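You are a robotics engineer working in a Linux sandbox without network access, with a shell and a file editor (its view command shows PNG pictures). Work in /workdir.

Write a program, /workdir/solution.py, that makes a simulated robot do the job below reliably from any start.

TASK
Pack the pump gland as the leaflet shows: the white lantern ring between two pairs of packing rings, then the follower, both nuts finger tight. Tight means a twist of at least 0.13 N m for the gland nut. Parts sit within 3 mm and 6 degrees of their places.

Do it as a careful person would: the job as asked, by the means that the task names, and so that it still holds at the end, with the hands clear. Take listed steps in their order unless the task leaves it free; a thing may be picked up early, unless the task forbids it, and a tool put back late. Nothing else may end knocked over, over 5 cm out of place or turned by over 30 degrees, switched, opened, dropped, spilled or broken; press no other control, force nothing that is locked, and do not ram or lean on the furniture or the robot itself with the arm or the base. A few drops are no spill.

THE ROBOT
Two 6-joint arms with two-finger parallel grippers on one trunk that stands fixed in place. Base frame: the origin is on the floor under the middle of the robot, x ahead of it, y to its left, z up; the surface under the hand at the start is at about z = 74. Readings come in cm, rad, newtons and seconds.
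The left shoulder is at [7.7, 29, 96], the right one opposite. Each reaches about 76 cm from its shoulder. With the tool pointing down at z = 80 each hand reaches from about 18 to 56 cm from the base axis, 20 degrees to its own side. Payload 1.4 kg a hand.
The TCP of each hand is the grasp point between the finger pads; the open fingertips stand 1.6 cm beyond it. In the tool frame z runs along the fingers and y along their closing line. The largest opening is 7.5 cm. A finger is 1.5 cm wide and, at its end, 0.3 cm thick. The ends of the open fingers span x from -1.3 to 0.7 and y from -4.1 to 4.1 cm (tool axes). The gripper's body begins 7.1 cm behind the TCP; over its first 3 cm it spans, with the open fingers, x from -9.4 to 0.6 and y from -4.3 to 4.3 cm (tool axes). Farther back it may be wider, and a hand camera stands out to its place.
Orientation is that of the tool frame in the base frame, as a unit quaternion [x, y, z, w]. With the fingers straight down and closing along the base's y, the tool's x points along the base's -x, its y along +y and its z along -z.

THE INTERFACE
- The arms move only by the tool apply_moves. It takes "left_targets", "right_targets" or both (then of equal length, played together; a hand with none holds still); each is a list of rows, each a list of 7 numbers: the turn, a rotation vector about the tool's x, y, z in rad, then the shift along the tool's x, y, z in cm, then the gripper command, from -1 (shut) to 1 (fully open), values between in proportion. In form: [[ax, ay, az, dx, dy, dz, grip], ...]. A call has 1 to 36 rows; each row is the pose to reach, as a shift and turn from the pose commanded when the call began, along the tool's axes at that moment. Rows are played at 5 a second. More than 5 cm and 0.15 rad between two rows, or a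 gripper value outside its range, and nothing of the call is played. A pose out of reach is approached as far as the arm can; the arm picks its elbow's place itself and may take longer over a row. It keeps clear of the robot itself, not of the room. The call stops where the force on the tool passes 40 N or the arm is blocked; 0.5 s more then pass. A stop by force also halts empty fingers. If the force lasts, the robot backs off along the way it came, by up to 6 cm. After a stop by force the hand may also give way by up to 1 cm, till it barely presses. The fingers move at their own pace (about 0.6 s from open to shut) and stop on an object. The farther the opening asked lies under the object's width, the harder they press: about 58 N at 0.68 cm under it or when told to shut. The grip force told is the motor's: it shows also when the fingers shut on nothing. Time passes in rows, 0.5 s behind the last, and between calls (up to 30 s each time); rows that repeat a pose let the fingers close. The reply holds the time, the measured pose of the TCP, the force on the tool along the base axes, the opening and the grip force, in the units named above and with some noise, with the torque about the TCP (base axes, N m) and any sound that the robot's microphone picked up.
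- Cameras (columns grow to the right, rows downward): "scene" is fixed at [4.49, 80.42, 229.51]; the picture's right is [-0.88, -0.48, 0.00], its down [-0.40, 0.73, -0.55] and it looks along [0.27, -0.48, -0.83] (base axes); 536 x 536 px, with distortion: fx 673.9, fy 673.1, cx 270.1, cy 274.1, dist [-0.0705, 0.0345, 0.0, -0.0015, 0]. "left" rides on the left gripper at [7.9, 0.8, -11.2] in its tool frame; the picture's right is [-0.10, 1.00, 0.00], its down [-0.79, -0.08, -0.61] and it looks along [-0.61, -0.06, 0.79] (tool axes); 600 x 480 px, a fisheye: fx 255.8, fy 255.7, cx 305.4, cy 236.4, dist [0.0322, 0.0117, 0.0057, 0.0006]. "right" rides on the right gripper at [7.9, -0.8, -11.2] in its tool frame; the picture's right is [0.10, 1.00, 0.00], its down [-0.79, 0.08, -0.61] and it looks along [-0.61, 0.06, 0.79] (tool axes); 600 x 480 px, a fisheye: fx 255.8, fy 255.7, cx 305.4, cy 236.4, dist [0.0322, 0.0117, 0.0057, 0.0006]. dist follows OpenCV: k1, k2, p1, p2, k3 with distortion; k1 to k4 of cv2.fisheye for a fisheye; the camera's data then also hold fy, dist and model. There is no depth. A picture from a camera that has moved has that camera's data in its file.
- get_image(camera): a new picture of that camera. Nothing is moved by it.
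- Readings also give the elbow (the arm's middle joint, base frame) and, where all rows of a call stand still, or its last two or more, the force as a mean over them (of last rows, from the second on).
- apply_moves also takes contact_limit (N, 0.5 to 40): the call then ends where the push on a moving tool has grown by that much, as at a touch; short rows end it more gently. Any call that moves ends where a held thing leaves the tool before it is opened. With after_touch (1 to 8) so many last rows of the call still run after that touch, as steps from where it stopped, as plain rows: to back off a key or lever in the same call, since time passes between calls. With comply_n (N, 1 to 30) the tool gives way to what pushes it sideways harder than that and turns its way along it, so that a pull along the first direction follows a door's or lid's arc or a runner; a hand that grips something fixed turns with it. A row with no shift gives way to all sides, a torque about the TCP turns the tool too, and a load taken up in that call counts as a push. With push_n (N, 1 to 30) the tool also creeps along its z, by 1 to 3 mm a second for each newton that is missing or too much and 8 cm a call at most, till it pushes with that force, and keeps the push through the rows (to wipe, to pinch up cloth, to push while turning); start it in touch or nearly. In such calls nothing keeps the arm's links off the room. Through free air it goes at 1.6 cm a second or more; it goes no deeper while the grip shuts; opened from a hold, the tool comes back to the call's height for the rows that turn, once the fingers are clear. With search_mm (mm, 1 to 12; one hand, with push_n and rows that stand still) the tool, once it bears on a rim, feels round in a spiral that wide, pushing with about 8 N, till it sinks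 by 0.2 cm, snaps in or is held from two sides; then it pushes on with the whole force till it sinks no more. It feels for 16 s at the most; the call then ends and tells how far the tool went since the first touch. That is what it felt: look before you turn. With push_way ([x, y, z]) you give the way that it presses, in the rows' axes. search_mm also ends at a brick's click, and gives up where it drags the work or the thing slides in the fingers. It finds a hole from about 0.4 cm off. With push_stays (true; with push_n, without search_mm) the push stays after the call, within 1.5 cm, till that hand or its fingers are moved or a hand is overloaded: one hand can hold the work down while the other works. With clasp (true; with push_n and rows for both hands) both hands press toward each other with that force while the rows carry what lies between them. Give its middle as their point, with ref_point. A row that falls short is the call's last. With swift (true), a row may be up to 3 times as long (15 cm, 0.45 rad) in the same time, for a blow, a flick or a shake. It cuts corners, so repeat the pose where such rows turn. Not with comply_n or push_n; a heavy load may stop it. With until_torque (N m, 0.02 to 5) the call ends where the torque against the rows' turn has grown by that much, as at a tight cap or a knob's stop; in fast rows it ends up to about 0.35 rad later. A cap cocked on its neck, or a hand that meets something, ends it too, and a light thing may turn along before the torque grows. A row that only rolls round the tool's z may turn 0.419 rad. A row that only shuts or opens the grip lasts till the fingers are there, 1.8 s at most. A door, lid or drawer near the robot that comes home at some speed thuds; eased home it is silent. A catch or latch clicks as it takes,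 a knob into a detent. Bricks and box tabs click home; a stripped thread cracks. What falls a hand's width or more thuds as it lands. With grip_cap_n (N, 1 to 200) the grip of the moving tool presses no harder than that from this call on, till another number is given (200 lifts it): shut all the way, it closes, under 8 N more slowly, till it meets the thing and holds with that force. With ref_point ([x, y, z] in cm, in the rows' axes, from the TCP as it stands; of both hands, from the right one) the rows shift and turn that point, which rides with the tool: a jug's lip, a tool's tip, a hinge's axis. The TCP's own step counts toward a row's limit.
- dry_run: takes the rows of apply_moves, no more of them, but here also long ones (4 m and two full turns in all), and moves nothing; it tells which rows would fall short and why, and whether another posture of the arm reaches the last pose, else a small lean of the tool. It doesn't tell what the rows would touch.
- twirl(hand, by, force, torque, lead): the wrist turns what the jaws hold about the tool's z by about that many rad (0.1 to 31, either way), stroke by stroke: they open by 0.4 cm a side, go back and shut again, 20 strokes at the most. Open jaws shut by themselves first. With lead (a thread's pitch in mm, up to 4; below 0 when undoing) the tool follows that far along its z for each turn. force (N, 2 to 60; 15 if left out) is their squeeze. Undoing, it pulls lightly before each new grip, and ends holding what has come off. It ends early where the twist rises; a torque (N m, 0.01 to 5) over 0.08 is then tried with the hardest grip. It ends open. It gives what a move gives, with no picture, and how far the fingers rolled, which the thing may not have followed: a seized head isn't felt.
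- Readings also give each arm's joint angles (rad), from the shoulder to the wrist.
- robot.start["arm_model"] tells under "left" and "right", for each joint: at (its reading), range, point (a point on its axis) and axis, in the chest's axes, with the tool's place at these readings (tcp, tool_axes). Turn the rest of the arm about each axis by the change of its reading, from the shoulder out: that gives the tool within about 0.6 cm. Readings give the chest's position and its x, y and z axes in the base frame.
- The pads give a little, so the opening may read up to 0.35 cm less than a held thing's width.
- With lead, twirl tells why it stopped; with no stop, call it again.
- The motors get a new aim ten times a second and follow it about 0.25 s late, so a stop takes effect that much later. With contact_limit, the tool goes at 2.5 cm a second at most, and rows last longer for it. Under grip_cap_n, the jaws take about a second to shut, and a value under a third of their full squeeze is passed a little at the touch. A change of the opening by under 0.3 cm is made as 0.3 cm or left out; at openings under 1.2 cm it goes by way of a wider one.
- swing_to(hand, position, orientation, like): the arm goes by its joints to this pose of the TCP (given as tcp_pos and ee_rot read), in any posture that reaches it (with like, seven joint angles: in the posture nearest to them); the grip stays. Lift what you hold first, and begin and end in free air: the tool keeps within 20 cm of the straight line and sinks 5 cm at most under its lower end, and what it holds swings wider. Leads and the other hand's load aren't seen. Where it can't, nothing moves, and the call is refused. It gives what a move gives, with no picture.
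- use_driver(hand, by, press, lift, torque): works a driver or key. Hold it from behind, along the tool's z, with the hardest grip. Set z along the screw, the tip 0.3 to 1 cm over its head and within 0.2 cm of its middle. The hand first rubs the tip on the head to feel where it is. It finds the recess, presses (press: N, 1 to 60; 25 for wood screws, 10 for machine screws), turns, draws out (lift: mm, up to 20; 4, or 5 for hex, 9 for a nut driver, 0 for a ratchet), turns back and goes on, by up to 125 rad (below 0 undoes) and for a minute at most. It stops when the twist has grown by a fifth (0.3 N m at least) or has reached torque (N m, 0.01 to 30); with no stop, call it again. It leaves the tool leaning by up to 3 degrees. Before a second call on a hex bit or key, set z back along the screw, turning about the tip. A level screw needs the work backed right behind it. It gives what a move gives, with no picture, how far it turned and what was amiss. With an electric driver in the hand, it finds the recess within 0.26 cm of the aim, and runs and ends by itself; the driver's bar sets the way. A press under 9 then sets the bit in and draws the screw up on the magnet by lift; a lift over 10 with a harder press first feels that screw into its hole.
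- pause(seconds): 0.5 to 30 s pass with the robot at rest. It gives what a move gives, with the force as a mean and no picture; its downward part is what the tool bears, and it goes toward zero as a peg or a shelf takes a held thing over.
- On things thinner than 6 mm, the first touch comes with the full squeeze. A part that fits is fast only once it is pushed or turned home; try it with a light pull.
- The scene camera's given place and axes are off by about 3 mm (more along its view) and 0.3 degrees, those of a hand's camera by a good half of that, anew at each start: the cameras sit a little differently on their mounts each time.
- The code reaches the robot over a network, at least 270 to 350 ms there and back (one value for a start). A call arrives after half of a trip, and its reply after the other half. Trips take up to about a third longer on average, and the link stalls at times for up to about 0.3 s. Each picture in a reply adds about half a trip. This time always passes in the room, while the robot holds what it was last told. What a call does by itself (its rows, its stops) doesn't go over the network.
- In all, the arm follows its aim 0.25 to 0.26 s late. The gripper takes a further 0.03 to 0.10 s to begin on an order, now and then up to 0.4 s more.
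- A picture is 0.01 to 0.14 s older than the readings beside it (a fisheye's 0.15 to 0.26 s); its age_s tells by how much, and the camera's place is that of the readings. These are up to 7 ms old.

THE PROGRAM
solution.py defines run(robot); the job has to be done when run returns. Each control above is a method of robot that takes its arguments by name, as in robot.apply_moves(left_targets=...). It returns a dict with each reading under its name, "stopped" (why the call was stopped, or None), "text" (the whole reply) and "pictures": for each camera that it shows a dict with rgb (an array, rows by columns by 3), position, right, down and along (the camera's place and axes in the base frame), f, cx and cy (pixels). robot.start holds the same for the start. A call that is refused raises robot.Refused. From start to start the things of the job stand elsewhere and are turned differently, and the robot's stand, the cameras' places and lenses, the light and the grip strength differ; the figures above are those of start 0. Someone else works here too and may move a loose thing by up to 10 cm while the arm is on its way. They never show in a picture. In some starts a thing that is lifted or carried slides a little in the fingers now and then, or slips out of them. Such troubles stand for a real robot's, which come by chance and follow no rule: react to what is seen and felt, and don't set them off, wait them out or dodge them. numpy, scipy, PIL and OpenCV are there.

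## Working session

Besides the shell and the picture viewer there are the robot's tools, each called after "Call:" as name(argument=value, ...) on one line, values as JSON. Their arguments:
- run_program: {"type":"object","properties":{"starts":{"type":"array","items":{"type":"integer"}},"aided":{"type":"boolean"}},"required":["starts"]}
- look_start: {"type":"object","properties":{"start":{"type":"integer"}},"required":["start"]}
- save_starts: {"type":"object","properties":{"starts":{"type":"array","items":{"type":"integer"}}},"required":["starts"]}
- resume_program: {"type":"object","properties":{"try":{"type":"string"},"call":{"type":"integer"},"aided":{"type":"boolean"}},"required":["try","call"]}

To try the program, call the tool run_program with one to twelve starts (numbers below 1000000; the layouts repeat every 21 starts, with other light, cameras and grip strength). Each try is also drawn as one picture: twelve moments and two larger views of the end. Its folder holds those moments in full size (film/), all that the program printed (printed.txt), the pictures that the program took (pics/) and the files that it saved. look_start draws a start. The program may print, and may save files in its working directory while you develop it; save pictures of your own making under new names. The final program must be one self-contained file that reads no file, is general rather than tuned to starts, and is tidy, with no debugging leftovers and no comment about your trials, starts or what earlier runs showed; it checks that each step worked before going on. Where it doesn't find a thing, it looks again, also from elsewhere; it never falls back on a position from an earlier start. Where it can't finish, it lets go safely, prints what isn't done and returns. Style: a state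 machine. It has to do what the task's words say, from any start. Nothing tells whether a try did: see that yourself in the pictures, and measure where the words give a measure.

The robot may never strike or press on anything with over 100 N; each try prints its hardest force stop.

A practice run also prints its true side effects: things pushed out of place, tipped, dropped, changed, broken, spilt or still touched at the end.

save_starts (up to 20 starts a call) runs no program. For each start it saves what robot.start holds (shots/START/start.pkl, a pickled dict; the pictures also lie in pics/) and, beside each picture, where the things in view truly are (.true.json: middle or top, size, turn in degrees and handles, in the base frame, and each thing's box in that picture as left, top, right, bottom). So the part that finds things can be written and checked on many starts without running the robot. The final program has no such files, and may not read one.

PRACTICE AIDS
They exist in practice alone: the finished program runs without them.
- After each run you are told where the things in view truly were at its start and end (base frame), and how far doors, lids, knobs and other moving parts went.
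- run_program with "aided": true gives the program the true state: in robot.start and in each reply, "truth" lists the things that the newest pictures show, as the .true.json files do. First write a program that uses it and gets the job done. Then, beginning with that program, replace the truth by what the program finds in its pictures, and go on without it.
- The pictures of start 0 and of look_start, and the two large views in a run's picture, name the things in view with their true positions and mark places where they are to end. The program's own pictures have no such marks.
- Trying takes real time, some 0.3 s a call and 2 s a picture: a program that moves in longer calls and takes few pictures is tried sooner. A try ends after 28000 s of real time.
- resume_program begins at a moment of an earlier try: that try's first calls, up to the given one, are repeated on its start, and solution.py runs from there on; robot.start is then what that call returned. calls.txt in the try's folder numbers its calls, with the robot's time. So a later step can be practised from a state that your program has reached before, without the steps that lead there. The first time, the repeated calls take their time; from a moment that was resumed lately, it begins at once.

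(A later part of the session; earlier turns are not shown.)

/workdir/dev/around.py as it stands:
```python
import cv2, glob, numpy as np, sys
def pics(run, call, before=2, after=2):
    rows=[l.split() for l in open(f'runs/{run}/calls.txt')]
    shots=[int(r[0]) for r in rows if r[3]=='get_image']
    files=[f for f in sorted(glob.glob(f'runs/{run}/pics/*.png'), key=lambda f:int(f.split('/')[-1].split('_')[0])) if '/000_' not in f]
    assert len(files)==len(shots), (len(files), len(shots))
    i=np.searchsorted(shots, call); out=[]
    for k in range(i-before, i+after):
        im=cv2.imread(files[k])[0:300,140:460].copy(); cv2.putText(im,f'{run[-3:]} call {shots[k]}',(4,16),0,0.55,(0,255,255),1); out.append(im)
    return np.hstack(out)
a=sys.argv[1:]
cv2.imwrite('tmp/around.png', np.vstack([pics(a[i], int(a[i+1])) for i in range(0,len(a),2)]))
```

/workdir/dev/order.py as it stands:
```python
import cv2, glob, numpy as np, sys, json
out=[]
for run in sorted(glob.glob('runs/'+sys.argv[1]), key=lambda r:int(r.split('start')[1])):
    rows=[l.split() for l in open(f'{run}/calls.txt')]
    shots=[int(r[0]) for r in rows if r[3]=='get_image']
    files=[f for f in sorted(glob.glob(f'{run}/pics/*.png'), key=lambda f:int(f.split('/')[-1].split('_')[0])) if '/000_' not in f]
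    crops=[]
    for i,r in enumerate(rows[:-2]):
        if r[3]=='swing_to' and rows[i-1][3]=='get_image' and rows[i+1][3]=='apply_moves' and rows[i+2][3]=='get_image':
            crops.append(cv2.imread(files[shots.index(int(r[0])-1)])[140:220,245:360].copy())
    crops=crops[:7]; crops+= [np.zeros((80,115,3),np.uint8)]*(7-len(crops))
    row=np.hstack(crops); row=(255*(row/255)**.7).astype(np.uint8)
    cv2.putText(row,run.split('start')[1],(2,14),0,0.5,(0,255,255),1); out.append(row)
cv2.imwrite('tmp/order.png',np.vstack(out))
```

Call:
run_program(starts=[460,600,601,602,603,604,605,606,607,608,609,610])

```text
start 460: the program ran to its end; ended at 1191 s after 563 calls; force stops 0; side effects: none; picture: runs/056_start460/film.png
truly, at the start (base frame, cm): packing ring middle [51.1, -0.7, 74.5], turned -86.0 degrees; packing ring middle [39.2, 0.9, 74.5], turned -124.0 degrees; lantern ring middle [45.6, -7.5, 74.7], turned -103.0 degrees; packing ring middle [62.6, 1.3, 74.5], turned -102.0 degrees; packing ring middle [44.4, 10.0, 74.5], turned -113.0 degrees; gland follower middle [58.9, -41.3, 75.3], turned -81.0 degrees; gland nut middle [55.9, -30.5, 74.5], turned -117.0 degrees; gland nut middle [41.6, -37.2, 74.5], turned -86.0 degrees
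truly, at the end (base frame, cm): packing ring middle [54.0, -19.9, 77.9], turned -105.0 degrees; packing ring middle [54.0, -20.0, 76.9], turned -158.0 degrees; lantern ring middle [54.0, -20.0, 79.1], turned -135.0 degrees; packing ring middle [54.0, -19.9, 81.3], turned -122.0 degrees; packing ring middle [54.0, -20.0, 80.3], turned -148.0 degrees; gland follower middle [54.0, -20.0, 83.1], turned 90.0 degrees; gland nut middle [54.0, -24.8, 84.8], turned 38.0 degrees; gland nut middle [54.0, -15.2, 84.9], turned 144.0 degrees
the lantern ring isn't where it should be
Done; the nuts stand fast at 0.47 and 0.52 N m

start 600: the program ran to its end; ended at 1140 s after 554 calls; force stops 0; side effects: none; picture: runs/056_start600/film.png
truly, at the start (base frame, cm): packing ring middle [43.1, 12.0, 74.5], turned -118.0 degrees; packing ring middle [52.9, 16.7, 74.5], turned -80.0 degrees; lantern ring middle [56.0, 7.8, 74.7], turned -57.0 degrees; packing ring middle [63.1, 7.4, 74.5], turned -80.0 degrees; gland follower middle [64.1, -35.4, 75.3], turned -89.0 degrees; gland nut middle [51.1, -26.6, 74.5], turned -96.0 degrees; gland nut middle [49.1, -39.7, 74.5], turned -72.0 degrees
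truly, at the end (base frame, cm): packing ring middle [54.0, -9.9, 81.3], turned -107.0 degrees; gland follower middle [54.0, -10.0, 83.1], turned -91.0 degrees; gland nut middle [54.0, -14.8, 84.9], turned -139.0 degrees; gland nut middle [54.0, -5.2, 84.9], turned 71.0 degrees
the packing ring isn't where it should be
the right arm was stopped: stopped in row 7 (right hand): the held thing left the tool; the commanded pose is now the measured one
Done; the nuts stand fast at 0.45 and 0.64 N m

start 601: the program ran to its end; ended at 1091 s after 552 calls; force stops 0; side effects: none; picture: runs/056_start601/film.png
truly, at the start (base frame, cm): packing ring middle [34.8, 5.4, 74.5], turned -96.0 degrees; packing ring middle [40.1, 20.4, 74.5], turned -90.0 degrees; lantern ring middle [54.7, 9.9, 74.7], turned -108.0 degrees; packing ring middle [65.6, -3.6, 74.5], turned -68.0 degrees; packing ring middle [56.2, 26.2, 74.5], turned -117.0 degrees; gland follower middle [59.7, -36.2, 75.3], turned -47.0 degrees; gland nut middle [48.1, -22.8, 74.5], turned -108.0 degrees; gland nut middle [43.9, -38.5, 74.5], turned -75.0 degrees
truly, at the end (base frame, cm): packing ring middle [54.0, -9.9, 81.3], turned -79.0 degrees; gland follower middle [54.0, -10.0, 83.1], turned 89.0 degrees; gland nut middle [54.0, -5.2, 84.9], turned 40.0 degrees; gland nut middle [54.0, -14.8, 84.8], turned -97.0 degrees
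Done; the nuts stand fast at 0.52 and 0.63 N m

start 602: the program ran to its end; ended at 1115 s after 527 calls; force stops 0; side effects: none; picture: runs/056_start602/film.png
truly, at the start (base frame, cm): packing ring middle [41.2, 8.5, 74.5], turned -71.0 degrees; packing ring middle [47.3, 21.0, 74.5], turned -103.0 degrees; lantern ring middle [54.3, 2.8, 74.7], turned -115.0 degrees; packing ring middle [64.5, 11.7, 74.5], turned -110.0 degrees; packing ring middle [54.9, 27.3, 74.5], turned -58.0 degrees; gland follower middle [57.4, -34.1, 75.3], turned -92.0 degrees; gland nut middle [48.9, -22.9, 74.5], turned -98.0 degrees; gland nut middle [51.0, -30.2, 74.5], turned -75.0 degrees
truly, at the end (base frame, cm): packing ring middle [54.0, -9.9, 81.3], turned -137.0 degrees; gland follower middle [54.0, -10.0, 83.1], turned -91.0 degrees; gland nut middle [54.0, -5.2, 84.9], turned 35.0 degrees; gland nut middle [54.0, -14.8, 84.8], turned -92.0 degrees
Done; the nuts stand fast at 0.48 and 0.64 N m

start 603: the program ran to its end; ended at 1097 s after 545 calls; force stops 0; side effects: none; picture: runs/056_start603/film.png
truly, at the start (base frame, cm): packing ring middle [48.1, 4.4, 74.5], turned -90.0 degrees; packing ring middle [41.6, 9.6, 74.5], turned -72.0 degrees; lantern ring middle [55.4, 11.1, 74.7], turned -98.0 degrees; packing ring middle [68.5, 4.2, 74.5], turned -78.0 degrees; packing ring middle [55.8, 18.9, 74.5], turned -104.0 degrees; gland follower middle [63.3, -23.0, 75.3], turned -81.0 degrees; gland nut middle [42.1, -25.1, 74.5], turned -87.0 degrees; gland nut middle [55.9, -32.9, 74.5], turned -97.0 degrees
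truly, at the end (base frame, cm): packing ring middle [54.0, -9.9, 81.3], turned -85.0 degrees; gland follower middle [54.0, -10.0, 83.1], turned -91.0 degrees; gland nut middle [54.0, -5.2, 84.9], turned 78.0 degrees; gland nut middle [54.0, -14.8, 84.9], turned -140.0 degrees
the lantern ring didn't go over the shaft
Done; the nuts stand fast at 0.46 and 0.61 N m

start 604: the program ran to its end; ended at 1063 s after 502 calls; force stops 0; side effects: none; picture: runs/056_start604/film.png
truly, at the start (base frame, cm): packing ring middle [33.8, 3.6, 74.5], turned -107.0 degrees; packing ring middle [42.9, 22.6, 74.5], turned -81.0 degrees; lantern ring middle [49.9, 3.3, 74.7], turned -71.0 degrees; packing ring middle [52.9, 12.6, 74.5], turned -85.0 degrees; packing ring middle [63.6, 12.9, 74.5], turned -106.0 degrees; gland follower middle [61.7, -36.8, 75.3], turned -43.0 degrees; gland nut middle [39.9, -18.3, 74.5], turned -123.0 degrees; gland nut middle [55.2, -26.8, 74.5], turned -94.0 degrees
truly, at the end (base frame, cm): packing ring middle [54.0, -10.0, 81.3], turned -131.0 degrees; gland follower middle [54.1, -10.0, 83.1], turned 89.0 degrees; gland nut middle [54.0, -5.2, 84.9], turned -90.0 degrees; gland nut middle [54.0, -14.8, 84.9], turned 124.0 degrees
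the packing ring isn't where it should be
Done; the nuts stand fast at 0.51 and 0.59 N m

start 605: the program ran to its end; ended at 1098 s after 518 calls; force stops 0; side effects: none; picture: runs/056_start605/film.png
truly, at the start (base frame, cm): packing ring middle [39.5, 2.9, 74.5], turned -119.0 degrees; packing ring middle [38.5, 15.7, 74.5], turned -110.0 degrees; lantern ring middle [55.8, 7.1, 74.7], turned -80.0 degrees; packing ring middle [61.2, 15.3, 74.5], turned -84.0 degrees; packing ring middle [45.2, 21.1, 74.5], turned -90.0 degrees; gland follower middle [57.7, -38.8, 75.3], turned -71.0 degrees; gland nut middle [37.6, -25.0, 74.5], turned -63.0 degrees; gland nut middle [35.3, -37.7, 74.5], turned -61.0 degrees
truly, at the end (base frame, cm): packing ring middle [54.0, -10.0, 81.3], turned -105.0 degrees; gland follower middle [54.0, -10.0, 83.1], turned 89.0 degrees; gland nut middle [54.0, -5.2, 84.9], turned 146.0 degrees; gland nut middle [54.0, -14.8, 84.9], turned -148.0 degrees
Done; the nuts stand fast at 0.48 and 0.68 N m

start 606: the program ran to its end; ended at 1127 s after 551 calls; force stops 0; side effects: none; picture: runs/056_start606/film.png
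truly, at the start (base frame, cm): packing ring middle [42.8, -1.5, 74.5], turned -124.0 degrees; packing ring middle [42.6, 18.4, 74.5], turned -124.0 degrees; lantern ring middle [54.6, 10.6, 74.7], turned -105.0 degrees; packing ring middle [62.1, 14.5, 74.5], turned -82.0 degrees; packing ring middle [55.8, 27.0, 74.5], turned -62.0 degrees; gland follower middle [62.6, -29.0, 75.3], turned -81.0 degrees; gland nut middle [55.6, -26.3, 74.5], turned -75.0 degrees; gland nut middle [44.0, -40.6, 74.5], turned -86.0 degrees
truly, at the end (base frame, cm): packing ring middle [54.0, -10.0, 81.3], turned -100.0 degrees; gland follower middle [54.0, -10.0, 83.1], turned -91.0 degrees; gland nut middle [54.0, -14.8, 84.9], turned -83.0 degrees; gland nut middle [54.0, -5.2, 84.9], turned 82.0 degrees
the packing ring didn't go over the shaft
the packing ring didn't go over the shaft
the packing ring didn't go over the shaft
Done; the nuts stand fast at 0.44 and 0.71 N m

start 607: the program ran to its end; ended at 1041 s after 499 calls; force stops 0; side effects: none; picture: runs/056_start607/film.png
truly, at the start (base frame, cm): packing ring middle [51.1, -0.7, 74.5], turned -86.0 degrees; packing ring middle [39.2, 0.9, 74.5], turned -124.0 degrees; lantern ring middle [45.6, -7.5, 74.7], turned -103.0 degrees; packing ring middle [62.6, 1.3, 74.5], turned -102.0 degrees; packing ring middle [44.4, 9.9, 74.5], turned -113.0 degrees; gland follower middle [58.9, -41.3, 75.3], turned -81.0 degrees; gland nut middle [55.9, -30.5, 74.5], turned -117.0 degrees; gland nut middle [41.6, -37.2, 74.5], turned -86.0 degrees
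truly, at the end (base frame, cm): packing ring middle [54.0, -20.0, 77.9], turned -105.0 degrees; packing ring middle [54.0, -20.0, 76.9], turned -161.0 degrees; lantern ring middle [54.0, -20.0, 79.1], turned -150.0 degrees; packing ring middle [54.0, -20.0, 81.3], turned -121.0 degrees; packing ring middle [54.0, -20.0, 80.3], turned -150.0 degrees; gland follower middle [54.0, -20.0, 83.1], turned -91.0 degrees; gland nut middle [54.0, -24.8, 84.9], turned 140.0 degrees; gland nut middle [54.0, -15.2, 84.9], turned 67.0 degrees
Done; the nuts stand fast at 0.53 and 0.67 N m

start 608: the program ran to its end; ended at 1387 s after 647 calls; force stops 0; side effects: none; picture: runs/056_start608/film.png
truly, at the start (base frame, cm): packing ring middle [35.2, 6.0, 74.5], turned -78.0 degrees; packing ring middle [34.6, 17.1, 74.5], turned -60.0 degrees; lantern ring middle [55.1, 8.5, 74.7], turned -106.0 degrees; packing ring middle [53.4, 1.6, 74.5], turned -87.0 degrees; packing ring middle [55.2, 25.8, 74.5], turned -88.0 degrees; gland follower middle [64.5, -22.3, 75.3], turned -59.0 degrees; gland nut middle [47.4, -29.4, 74.5], turned -101.0 degrees; gland nut middle [41.6, -31.0, 74.5], turned -101.0 degrees
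truly, at the end (base frame, cm): packing ring middle [54.0, -9.9, 81.3], turned -68.0 degrees; gland follower middle [54.0, -10.0, 83.1], turned 89.0 degrees; gland nut middle [54.0, -14.8, 84.8], turned 125.0 degrees; gland nut middle [54.0, -5.2, 84.9], turned -32.0 degrees
the nut isn't where it should be
Done; the nuts stand fast at 0.74 and 0.77 N m

start 609: the program ran to its end; ended at 1159 s after 556 calls; force stops 0; side effects: none; picture: runs/056_start609/film.png
truly, at the start (base frame, cm): packing ring middle [53.3, 3.2, 74.5], turned -96.0 degrees; packing ring middle [38.3, 6.1, 74.5], turned -100.0 degrees; lantern ring middle [53.1, 12.6, 74.7], turned -92.0 degrees; packing ring middle [64.9, 2.1, 74.5], turned -87.0 degrees; packing ring middle [46.3, 27.6, 74.5], turned -90.0 degrees; gland follower middle [57.9, -23.3, 75.3], turned -81.0 degrees; gland nut middle [56.0, -34.6, 74.5], turned -100.0 degrees; gland nut middle [60.6, -41.4, 74.5], turned -109.0 degrees
truly, at the end (base frame, cm): packing ring middle [54.0, -9.9, 81.3], turned -99.0 degrees; gland follower middle [54.0, -10.1, 83.1], turned -91.0 degrees; gland nut middle [54.0, -5.2, 85.0], turned 125.0 degrees; gland nut middle [54.0, -14.8, 84.8], turned 8.0 degrees
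the right arm was stopped: stopped in row 4 (right hand): the held thing left the tool; the commanded pose is now the measured one
Done; the nuts stand fast at 0.46 and 0.44 N m

start 610: the program ran to its end; ended at 1085 s after 547 calls; force stops 0; side effects: none; picture: runs/056_start610/film.png
truly, at the start (base frame, cm): packing ring middle [46.4, 2.6, 74.5], turned -64.0 degrees; packing ring middle [43.0, 10.2, 74.5], turned -92.0 degrees; lantern ring middle [57.3, 14.7, 74.7], turned -71.0 degrees; packing ring middle [64.5, 12.5, 74.5], turned -74.0 degrees; packing ring middle [49.1, 21.6, 74.5], turned -57.0 degrees; gland follower middle [58.0, -32.4, 75.3], turned -116.0 degrees; gland nut middle [45.9, -23.5, 74.5], turned -65.0 degrees; gland nut middle [40.0, -39.8, 74.5], turned -52.0 degrees
truly, at the end (base frame, cm): packing ring middle [54.0, -9.9, 81.3], turned -99.0 degrees; gland follower middle [54.0, -10.0, 83.1], turned -91.0 degrees; gland nut middle [54.0, -5.2, 84.9], turned 97.0 degrees; gland nut middle [54.0, -14.8, 84.8], turned -29.0 degrees
Done; the nuts stand fast at 0.44 and 0.69 N m
```

```bash
cd /workdir && python dev/order.py '056_*'; for s in 460 600 603 604 606 608 609; do echo -n "$s: "; awk '{printf "%s", ($4=="swing_to"? "S("$1")": $4=="get_image"? "i":"m")} END{print ""}' runs/056_start$s/calls.txt | sed -E 's/[mi]{9,}([mi]{5})S/..\1S/g'; done
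```

```text
460: mmimS(5)mimS(9)..imimiS(34)..imimiS(63)mimmimmiS(72)..imimiS(98)..imimiS(128)..imimiS(157)..immimS(181)..mimimS(216)..mimmiS(300)..mimmiS(379)..mmmmmS(500)..mimmmS(534)mmmimmimmmmmS(547)mmmimmimmmmmS(560)mmm
600: mmimS(5)..imimiS(46)..imimiS(81)..imimiS(107)mimmimmiS(116)..imimiS(150)..imimiS(183)mimmS(188)..mimimS(203)..mimimS(244)..mimmiS(342)..mimmiS(426)..mmmmmS(487)..mmmmmS(525)mmmimmimmmmmS(538)mmmimmimmmmmS(551)mmm
603: mmimS(5)mimS(9)..imimiS(38)..imimiS(70)mimmS(75)..mmimiS(111)mmimmimimiS(122)..imimiS(151)..imimiS(183)mimmS(188)..mimimS(225)..mimmiS(319)..mimmiS(409)..mmmmmS(477)..mmmmmS(519)mmmimmimmmmS(531)mmmimmimmmS(542)mmm
604: mmimS(5)mimS(9)mimmiS(15)..imimiS(47)mimmS(52)..imimiS(78)mimmS(83)..imimiS(106)mimmS(111)..imimiS(139)..imimiS(170)mimmS(175)..mimimS(201)..mimmiS(295)..mimmiS(382)..mmmmmS(439)..mmmmmS(464)..mmmmmS(481)..mmmmmS(499)mmm
606: mmimS(5)mimS(9)..imimiS(38)mimmS(43)..imimiS(66)..imimiS(99)..imimiS(129)..mmimiS(174)mmimmimiS(183)mmimimiS(191)mmimmmimimiS(203)mimmS(208)..mimimS(240)..mimmiS(329)..mimmiS(419)..mmmmmS(485)..mmmmmS(527)mmmimmimmmS(538)mmmimmimmS(548)mmm
608: mmimS(5)mimS(9)..imimiS(39)..imimiS(70)mimmS(75)..imimiS(104)..imimiS(135)..imimiS(166)mimmS(171)mimimimS(179)mimS(183)mimS(187)mimS(191)mimimmmimS(201)mimS(205)..immimS(225)..mimimS(254)mmmimmiS(262)..mimmiS(362)..mimmiS(453)..mmmmmS(541)..immmmS(576)mmmimmimmmmmS(589)..mmimmS(622)mmmimmimmS(632)mmmimmimmmmS(644)mmm
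609: mmimS(5)mimS(9)..imimiS(37)mimmS(42)..imimiS(81)..imimiS(117)mimmS(122)..imimiS(151)mimmS(156)..imimiS(185)mimmS(190)..mimimS(229)..mimmiS(327)..mimmiS(414)..mmmmmS(496)..mmmmmS(526)mmmimmimmmmmS(539)mmmimmimmmmmmS(553)mmm
```

View /workdir/tmp/order.png

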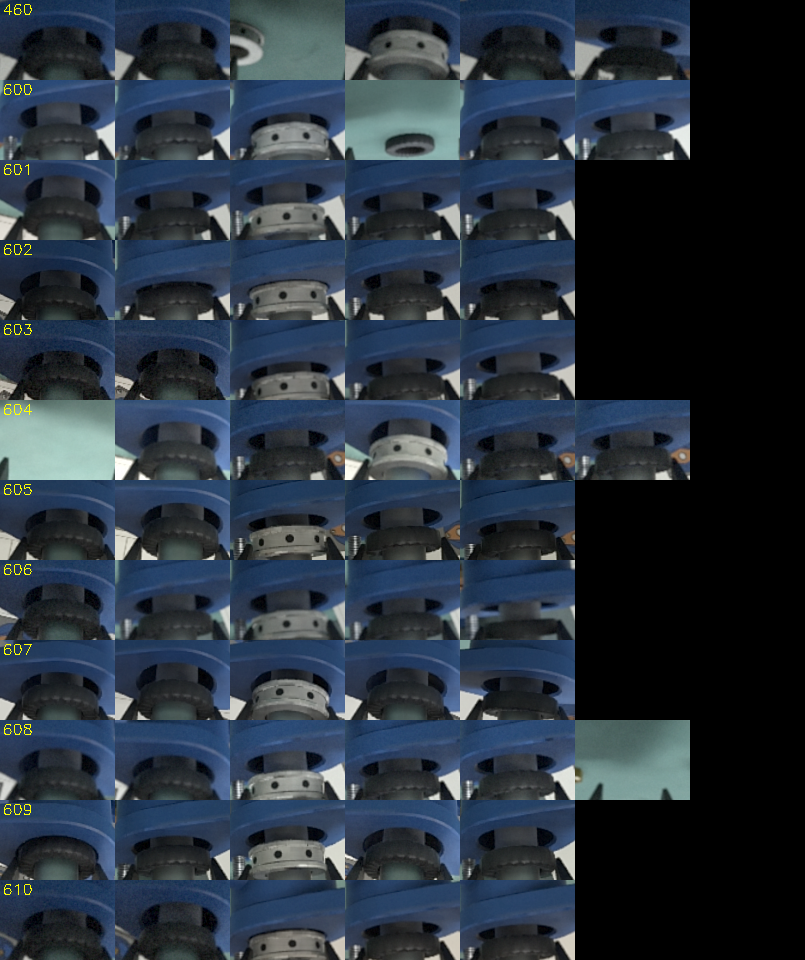

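```bash
cd /workdir && python dev/around.py 056_start600 203 056_start603 111 056_start606 183 056_start609 496 056_start609 526 && python -c "
import cv2; im=cv2.imread('tmp/around.png'); cv2.imwrite('tmp/around.png', cv2.resize(im,None,fx=.8,fy=.8,interpolation=cv2.INTER_AREA))"; awk '{d=$2-p; p=$2; if($1>=484) printf "%s:%s%.1f ", $1, substr($4,1,1), d}' runs/056_start609/calls.txt; echo; awk '{printf "%s", ($4=="swing_to"? "S("$1")": $4=="get_image"? "i":"m")} END{print ""}' runs/056_start609/calls.txt
```

```text
484:a1.9 485:a1.9 486:a1.6 487:a1.9 488:a1.9 489:a2.0 490:a1.8 491:a1.9 492:a1.8 493:a1.9 494:a1.9 495:a1.9 496:s1.1 497:a1.2 498:a2.2 499:a3.5 500:g0.3 501:a3.1 502:a3.6 503:g0.4 504:a2.1 505:a1.6 506:g0.3 507:a1.9 508:a1.7 509:a1.9 510:a1.4 511:a1.8 512:a1.7 513:a1.7 514:a1.6 515:a1.9 516:a1.8 517:a1.9 518:a1.9 519:a1.8 520:a1.9 521:a1.8 522:a1.9 523:a1.9 524:a1.8 525:a1.7 526:s1.1 527:a1.4 528:a2.1 529:a2.6 530:g0.3 531:a3.2 532:a3.5 533:g0.4 534:a1.9 535:a1.7 536:a1.6 537:a1.5 538:a1.6 539:s1.1 540:a1.5 541:a2.1 542:a4.4 543:g0.4 544:a4.5 545:a3.5 546:g0.4 547:a2.0 548:a1.7 549:a1.9 550:a1.4 551:a1.8 552:a1.8 553:s1.2 554:a1.5 555:a2.0 556:a4.3 
mmimS(5)mimS(9)mimmimimmmimimmimmimmmimimiS(37)mimmS(42)mimmimimmmimimmimimmmimmmimmmimmmimimiS(81)mimmimmimimmimimmimmmimmmimmimimimiS(117)mimmS(122)mimmimimmmimimmimmmimmmimimiS(151)mimmS(156)mimmimimmimimmimimmimmmimimiS(185)mimmS(190)mimmimimmimimmimmmimmmimimmmimimimimimS(229)mmmimmimimimimmimmmimmmimmmimimmmimimmimmimmimmmimmmimmmimmmimmmimmmimmimimmimimmimimmimimmimimmiS(327)mmmimmimimimimmimmmimmimimmimmimmmimmmimmmimmmimmmimmmimmmimmmimmimimmimimmimimmimimmiS(414)mmimmmmmmmmmmmmmmmmmmmimmmmmmmmmmmmmmmmmmmimmmmmmmmmmmmmmmmmmmimmmmmmmmmmmmmmmmmmS(496)mmmimmimmimmmmmmmmmmmmmmmmmmmS(526)mmmimmimmmmmS(539)mmmimmimmmmmmS(553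)mmm
```

View /workdir/tmp/around.png

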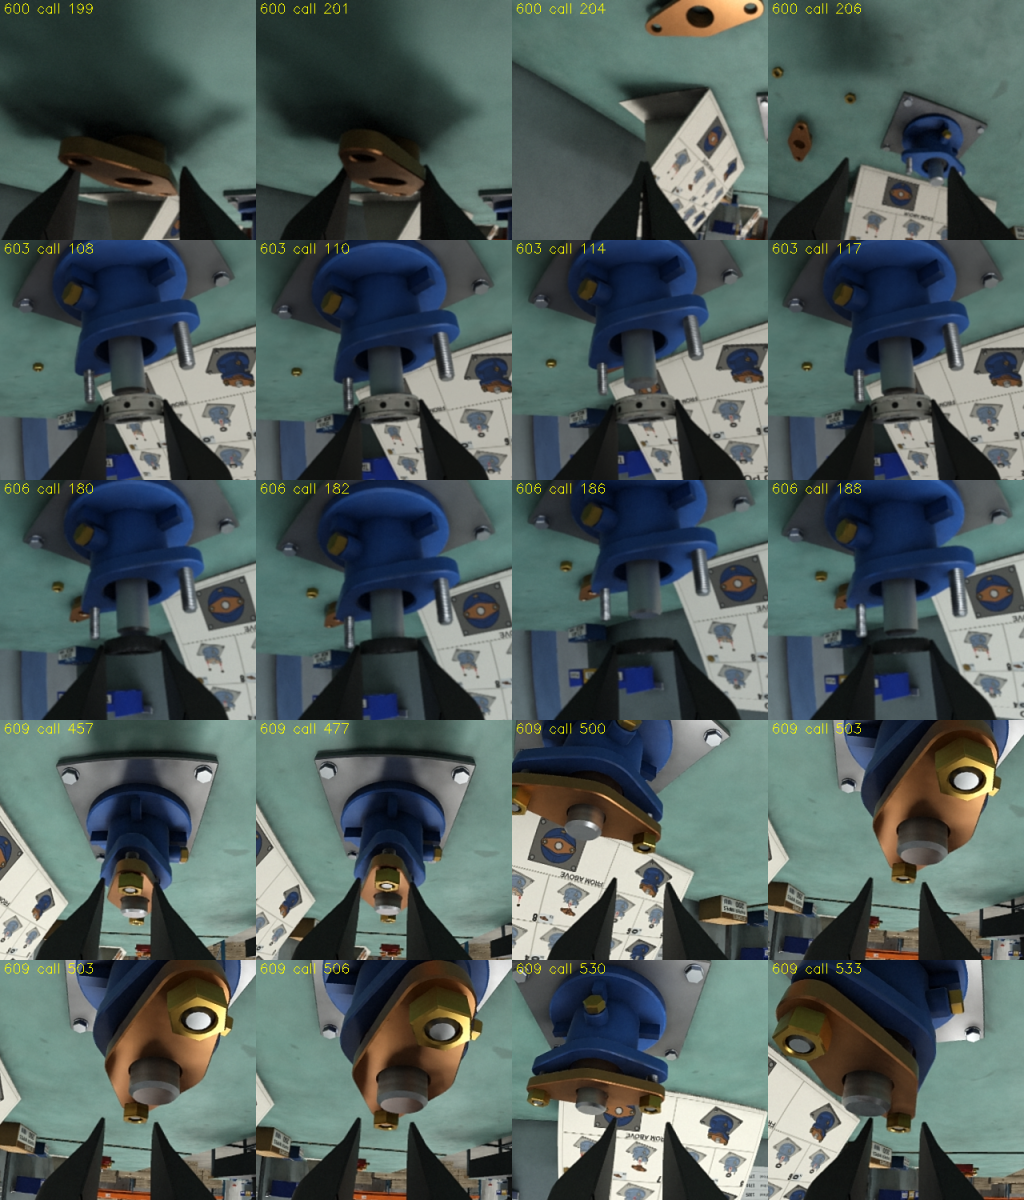

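```bash
cd /workdir && python dev/around.py 056_start609 539 && python - <<'E'
import cv2,numpy as np
a=cv2.imread('tmp/around.png'); f=cv2.imread('runs/056_start609/film.png')[600:]
cv2.imwrite('tmp/around.png',np.vstack([a,f[:,:a.shape[1]]]))
E
cmp solution.py tmp/final_v6.py && cmp solution.py runs/056_start610/solution.py && echo "delivered file = tested file"; grep -nE 'open\(|truth|pickle|imwrite|sleep' solution.py; grep -c 'print(' solution.py
```

```text
delivered file = tested file
3
```

View /workdir/tmp/around.png

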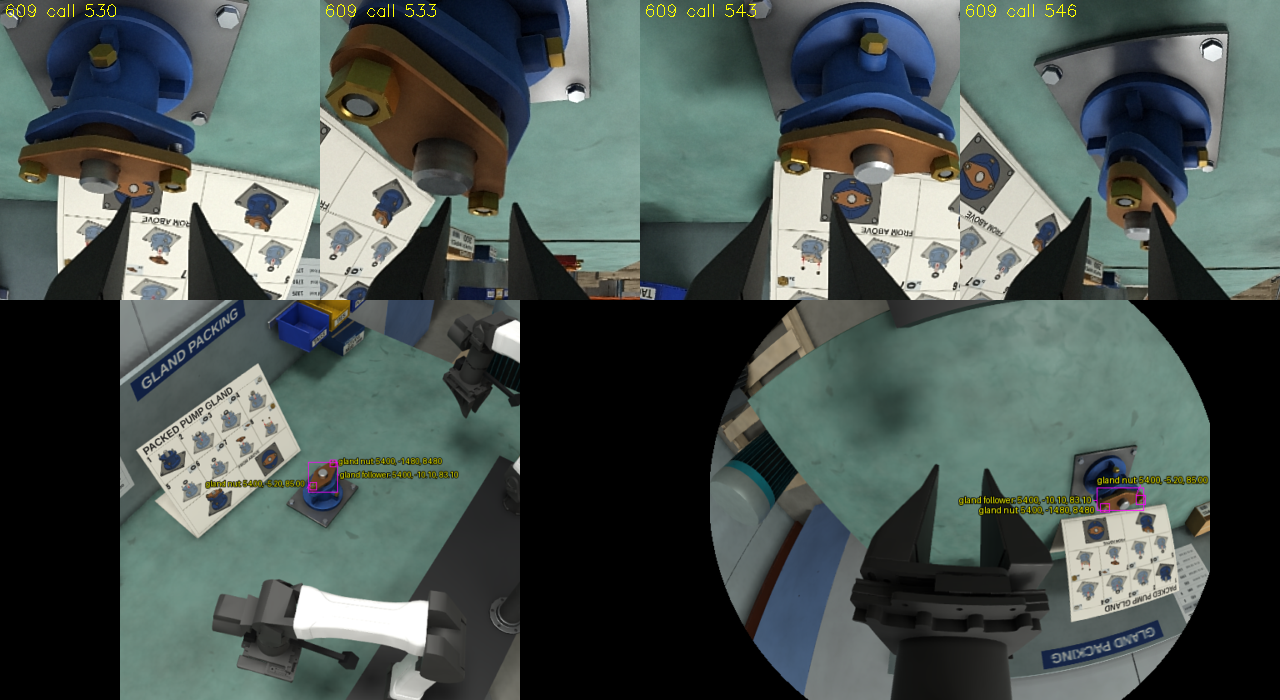

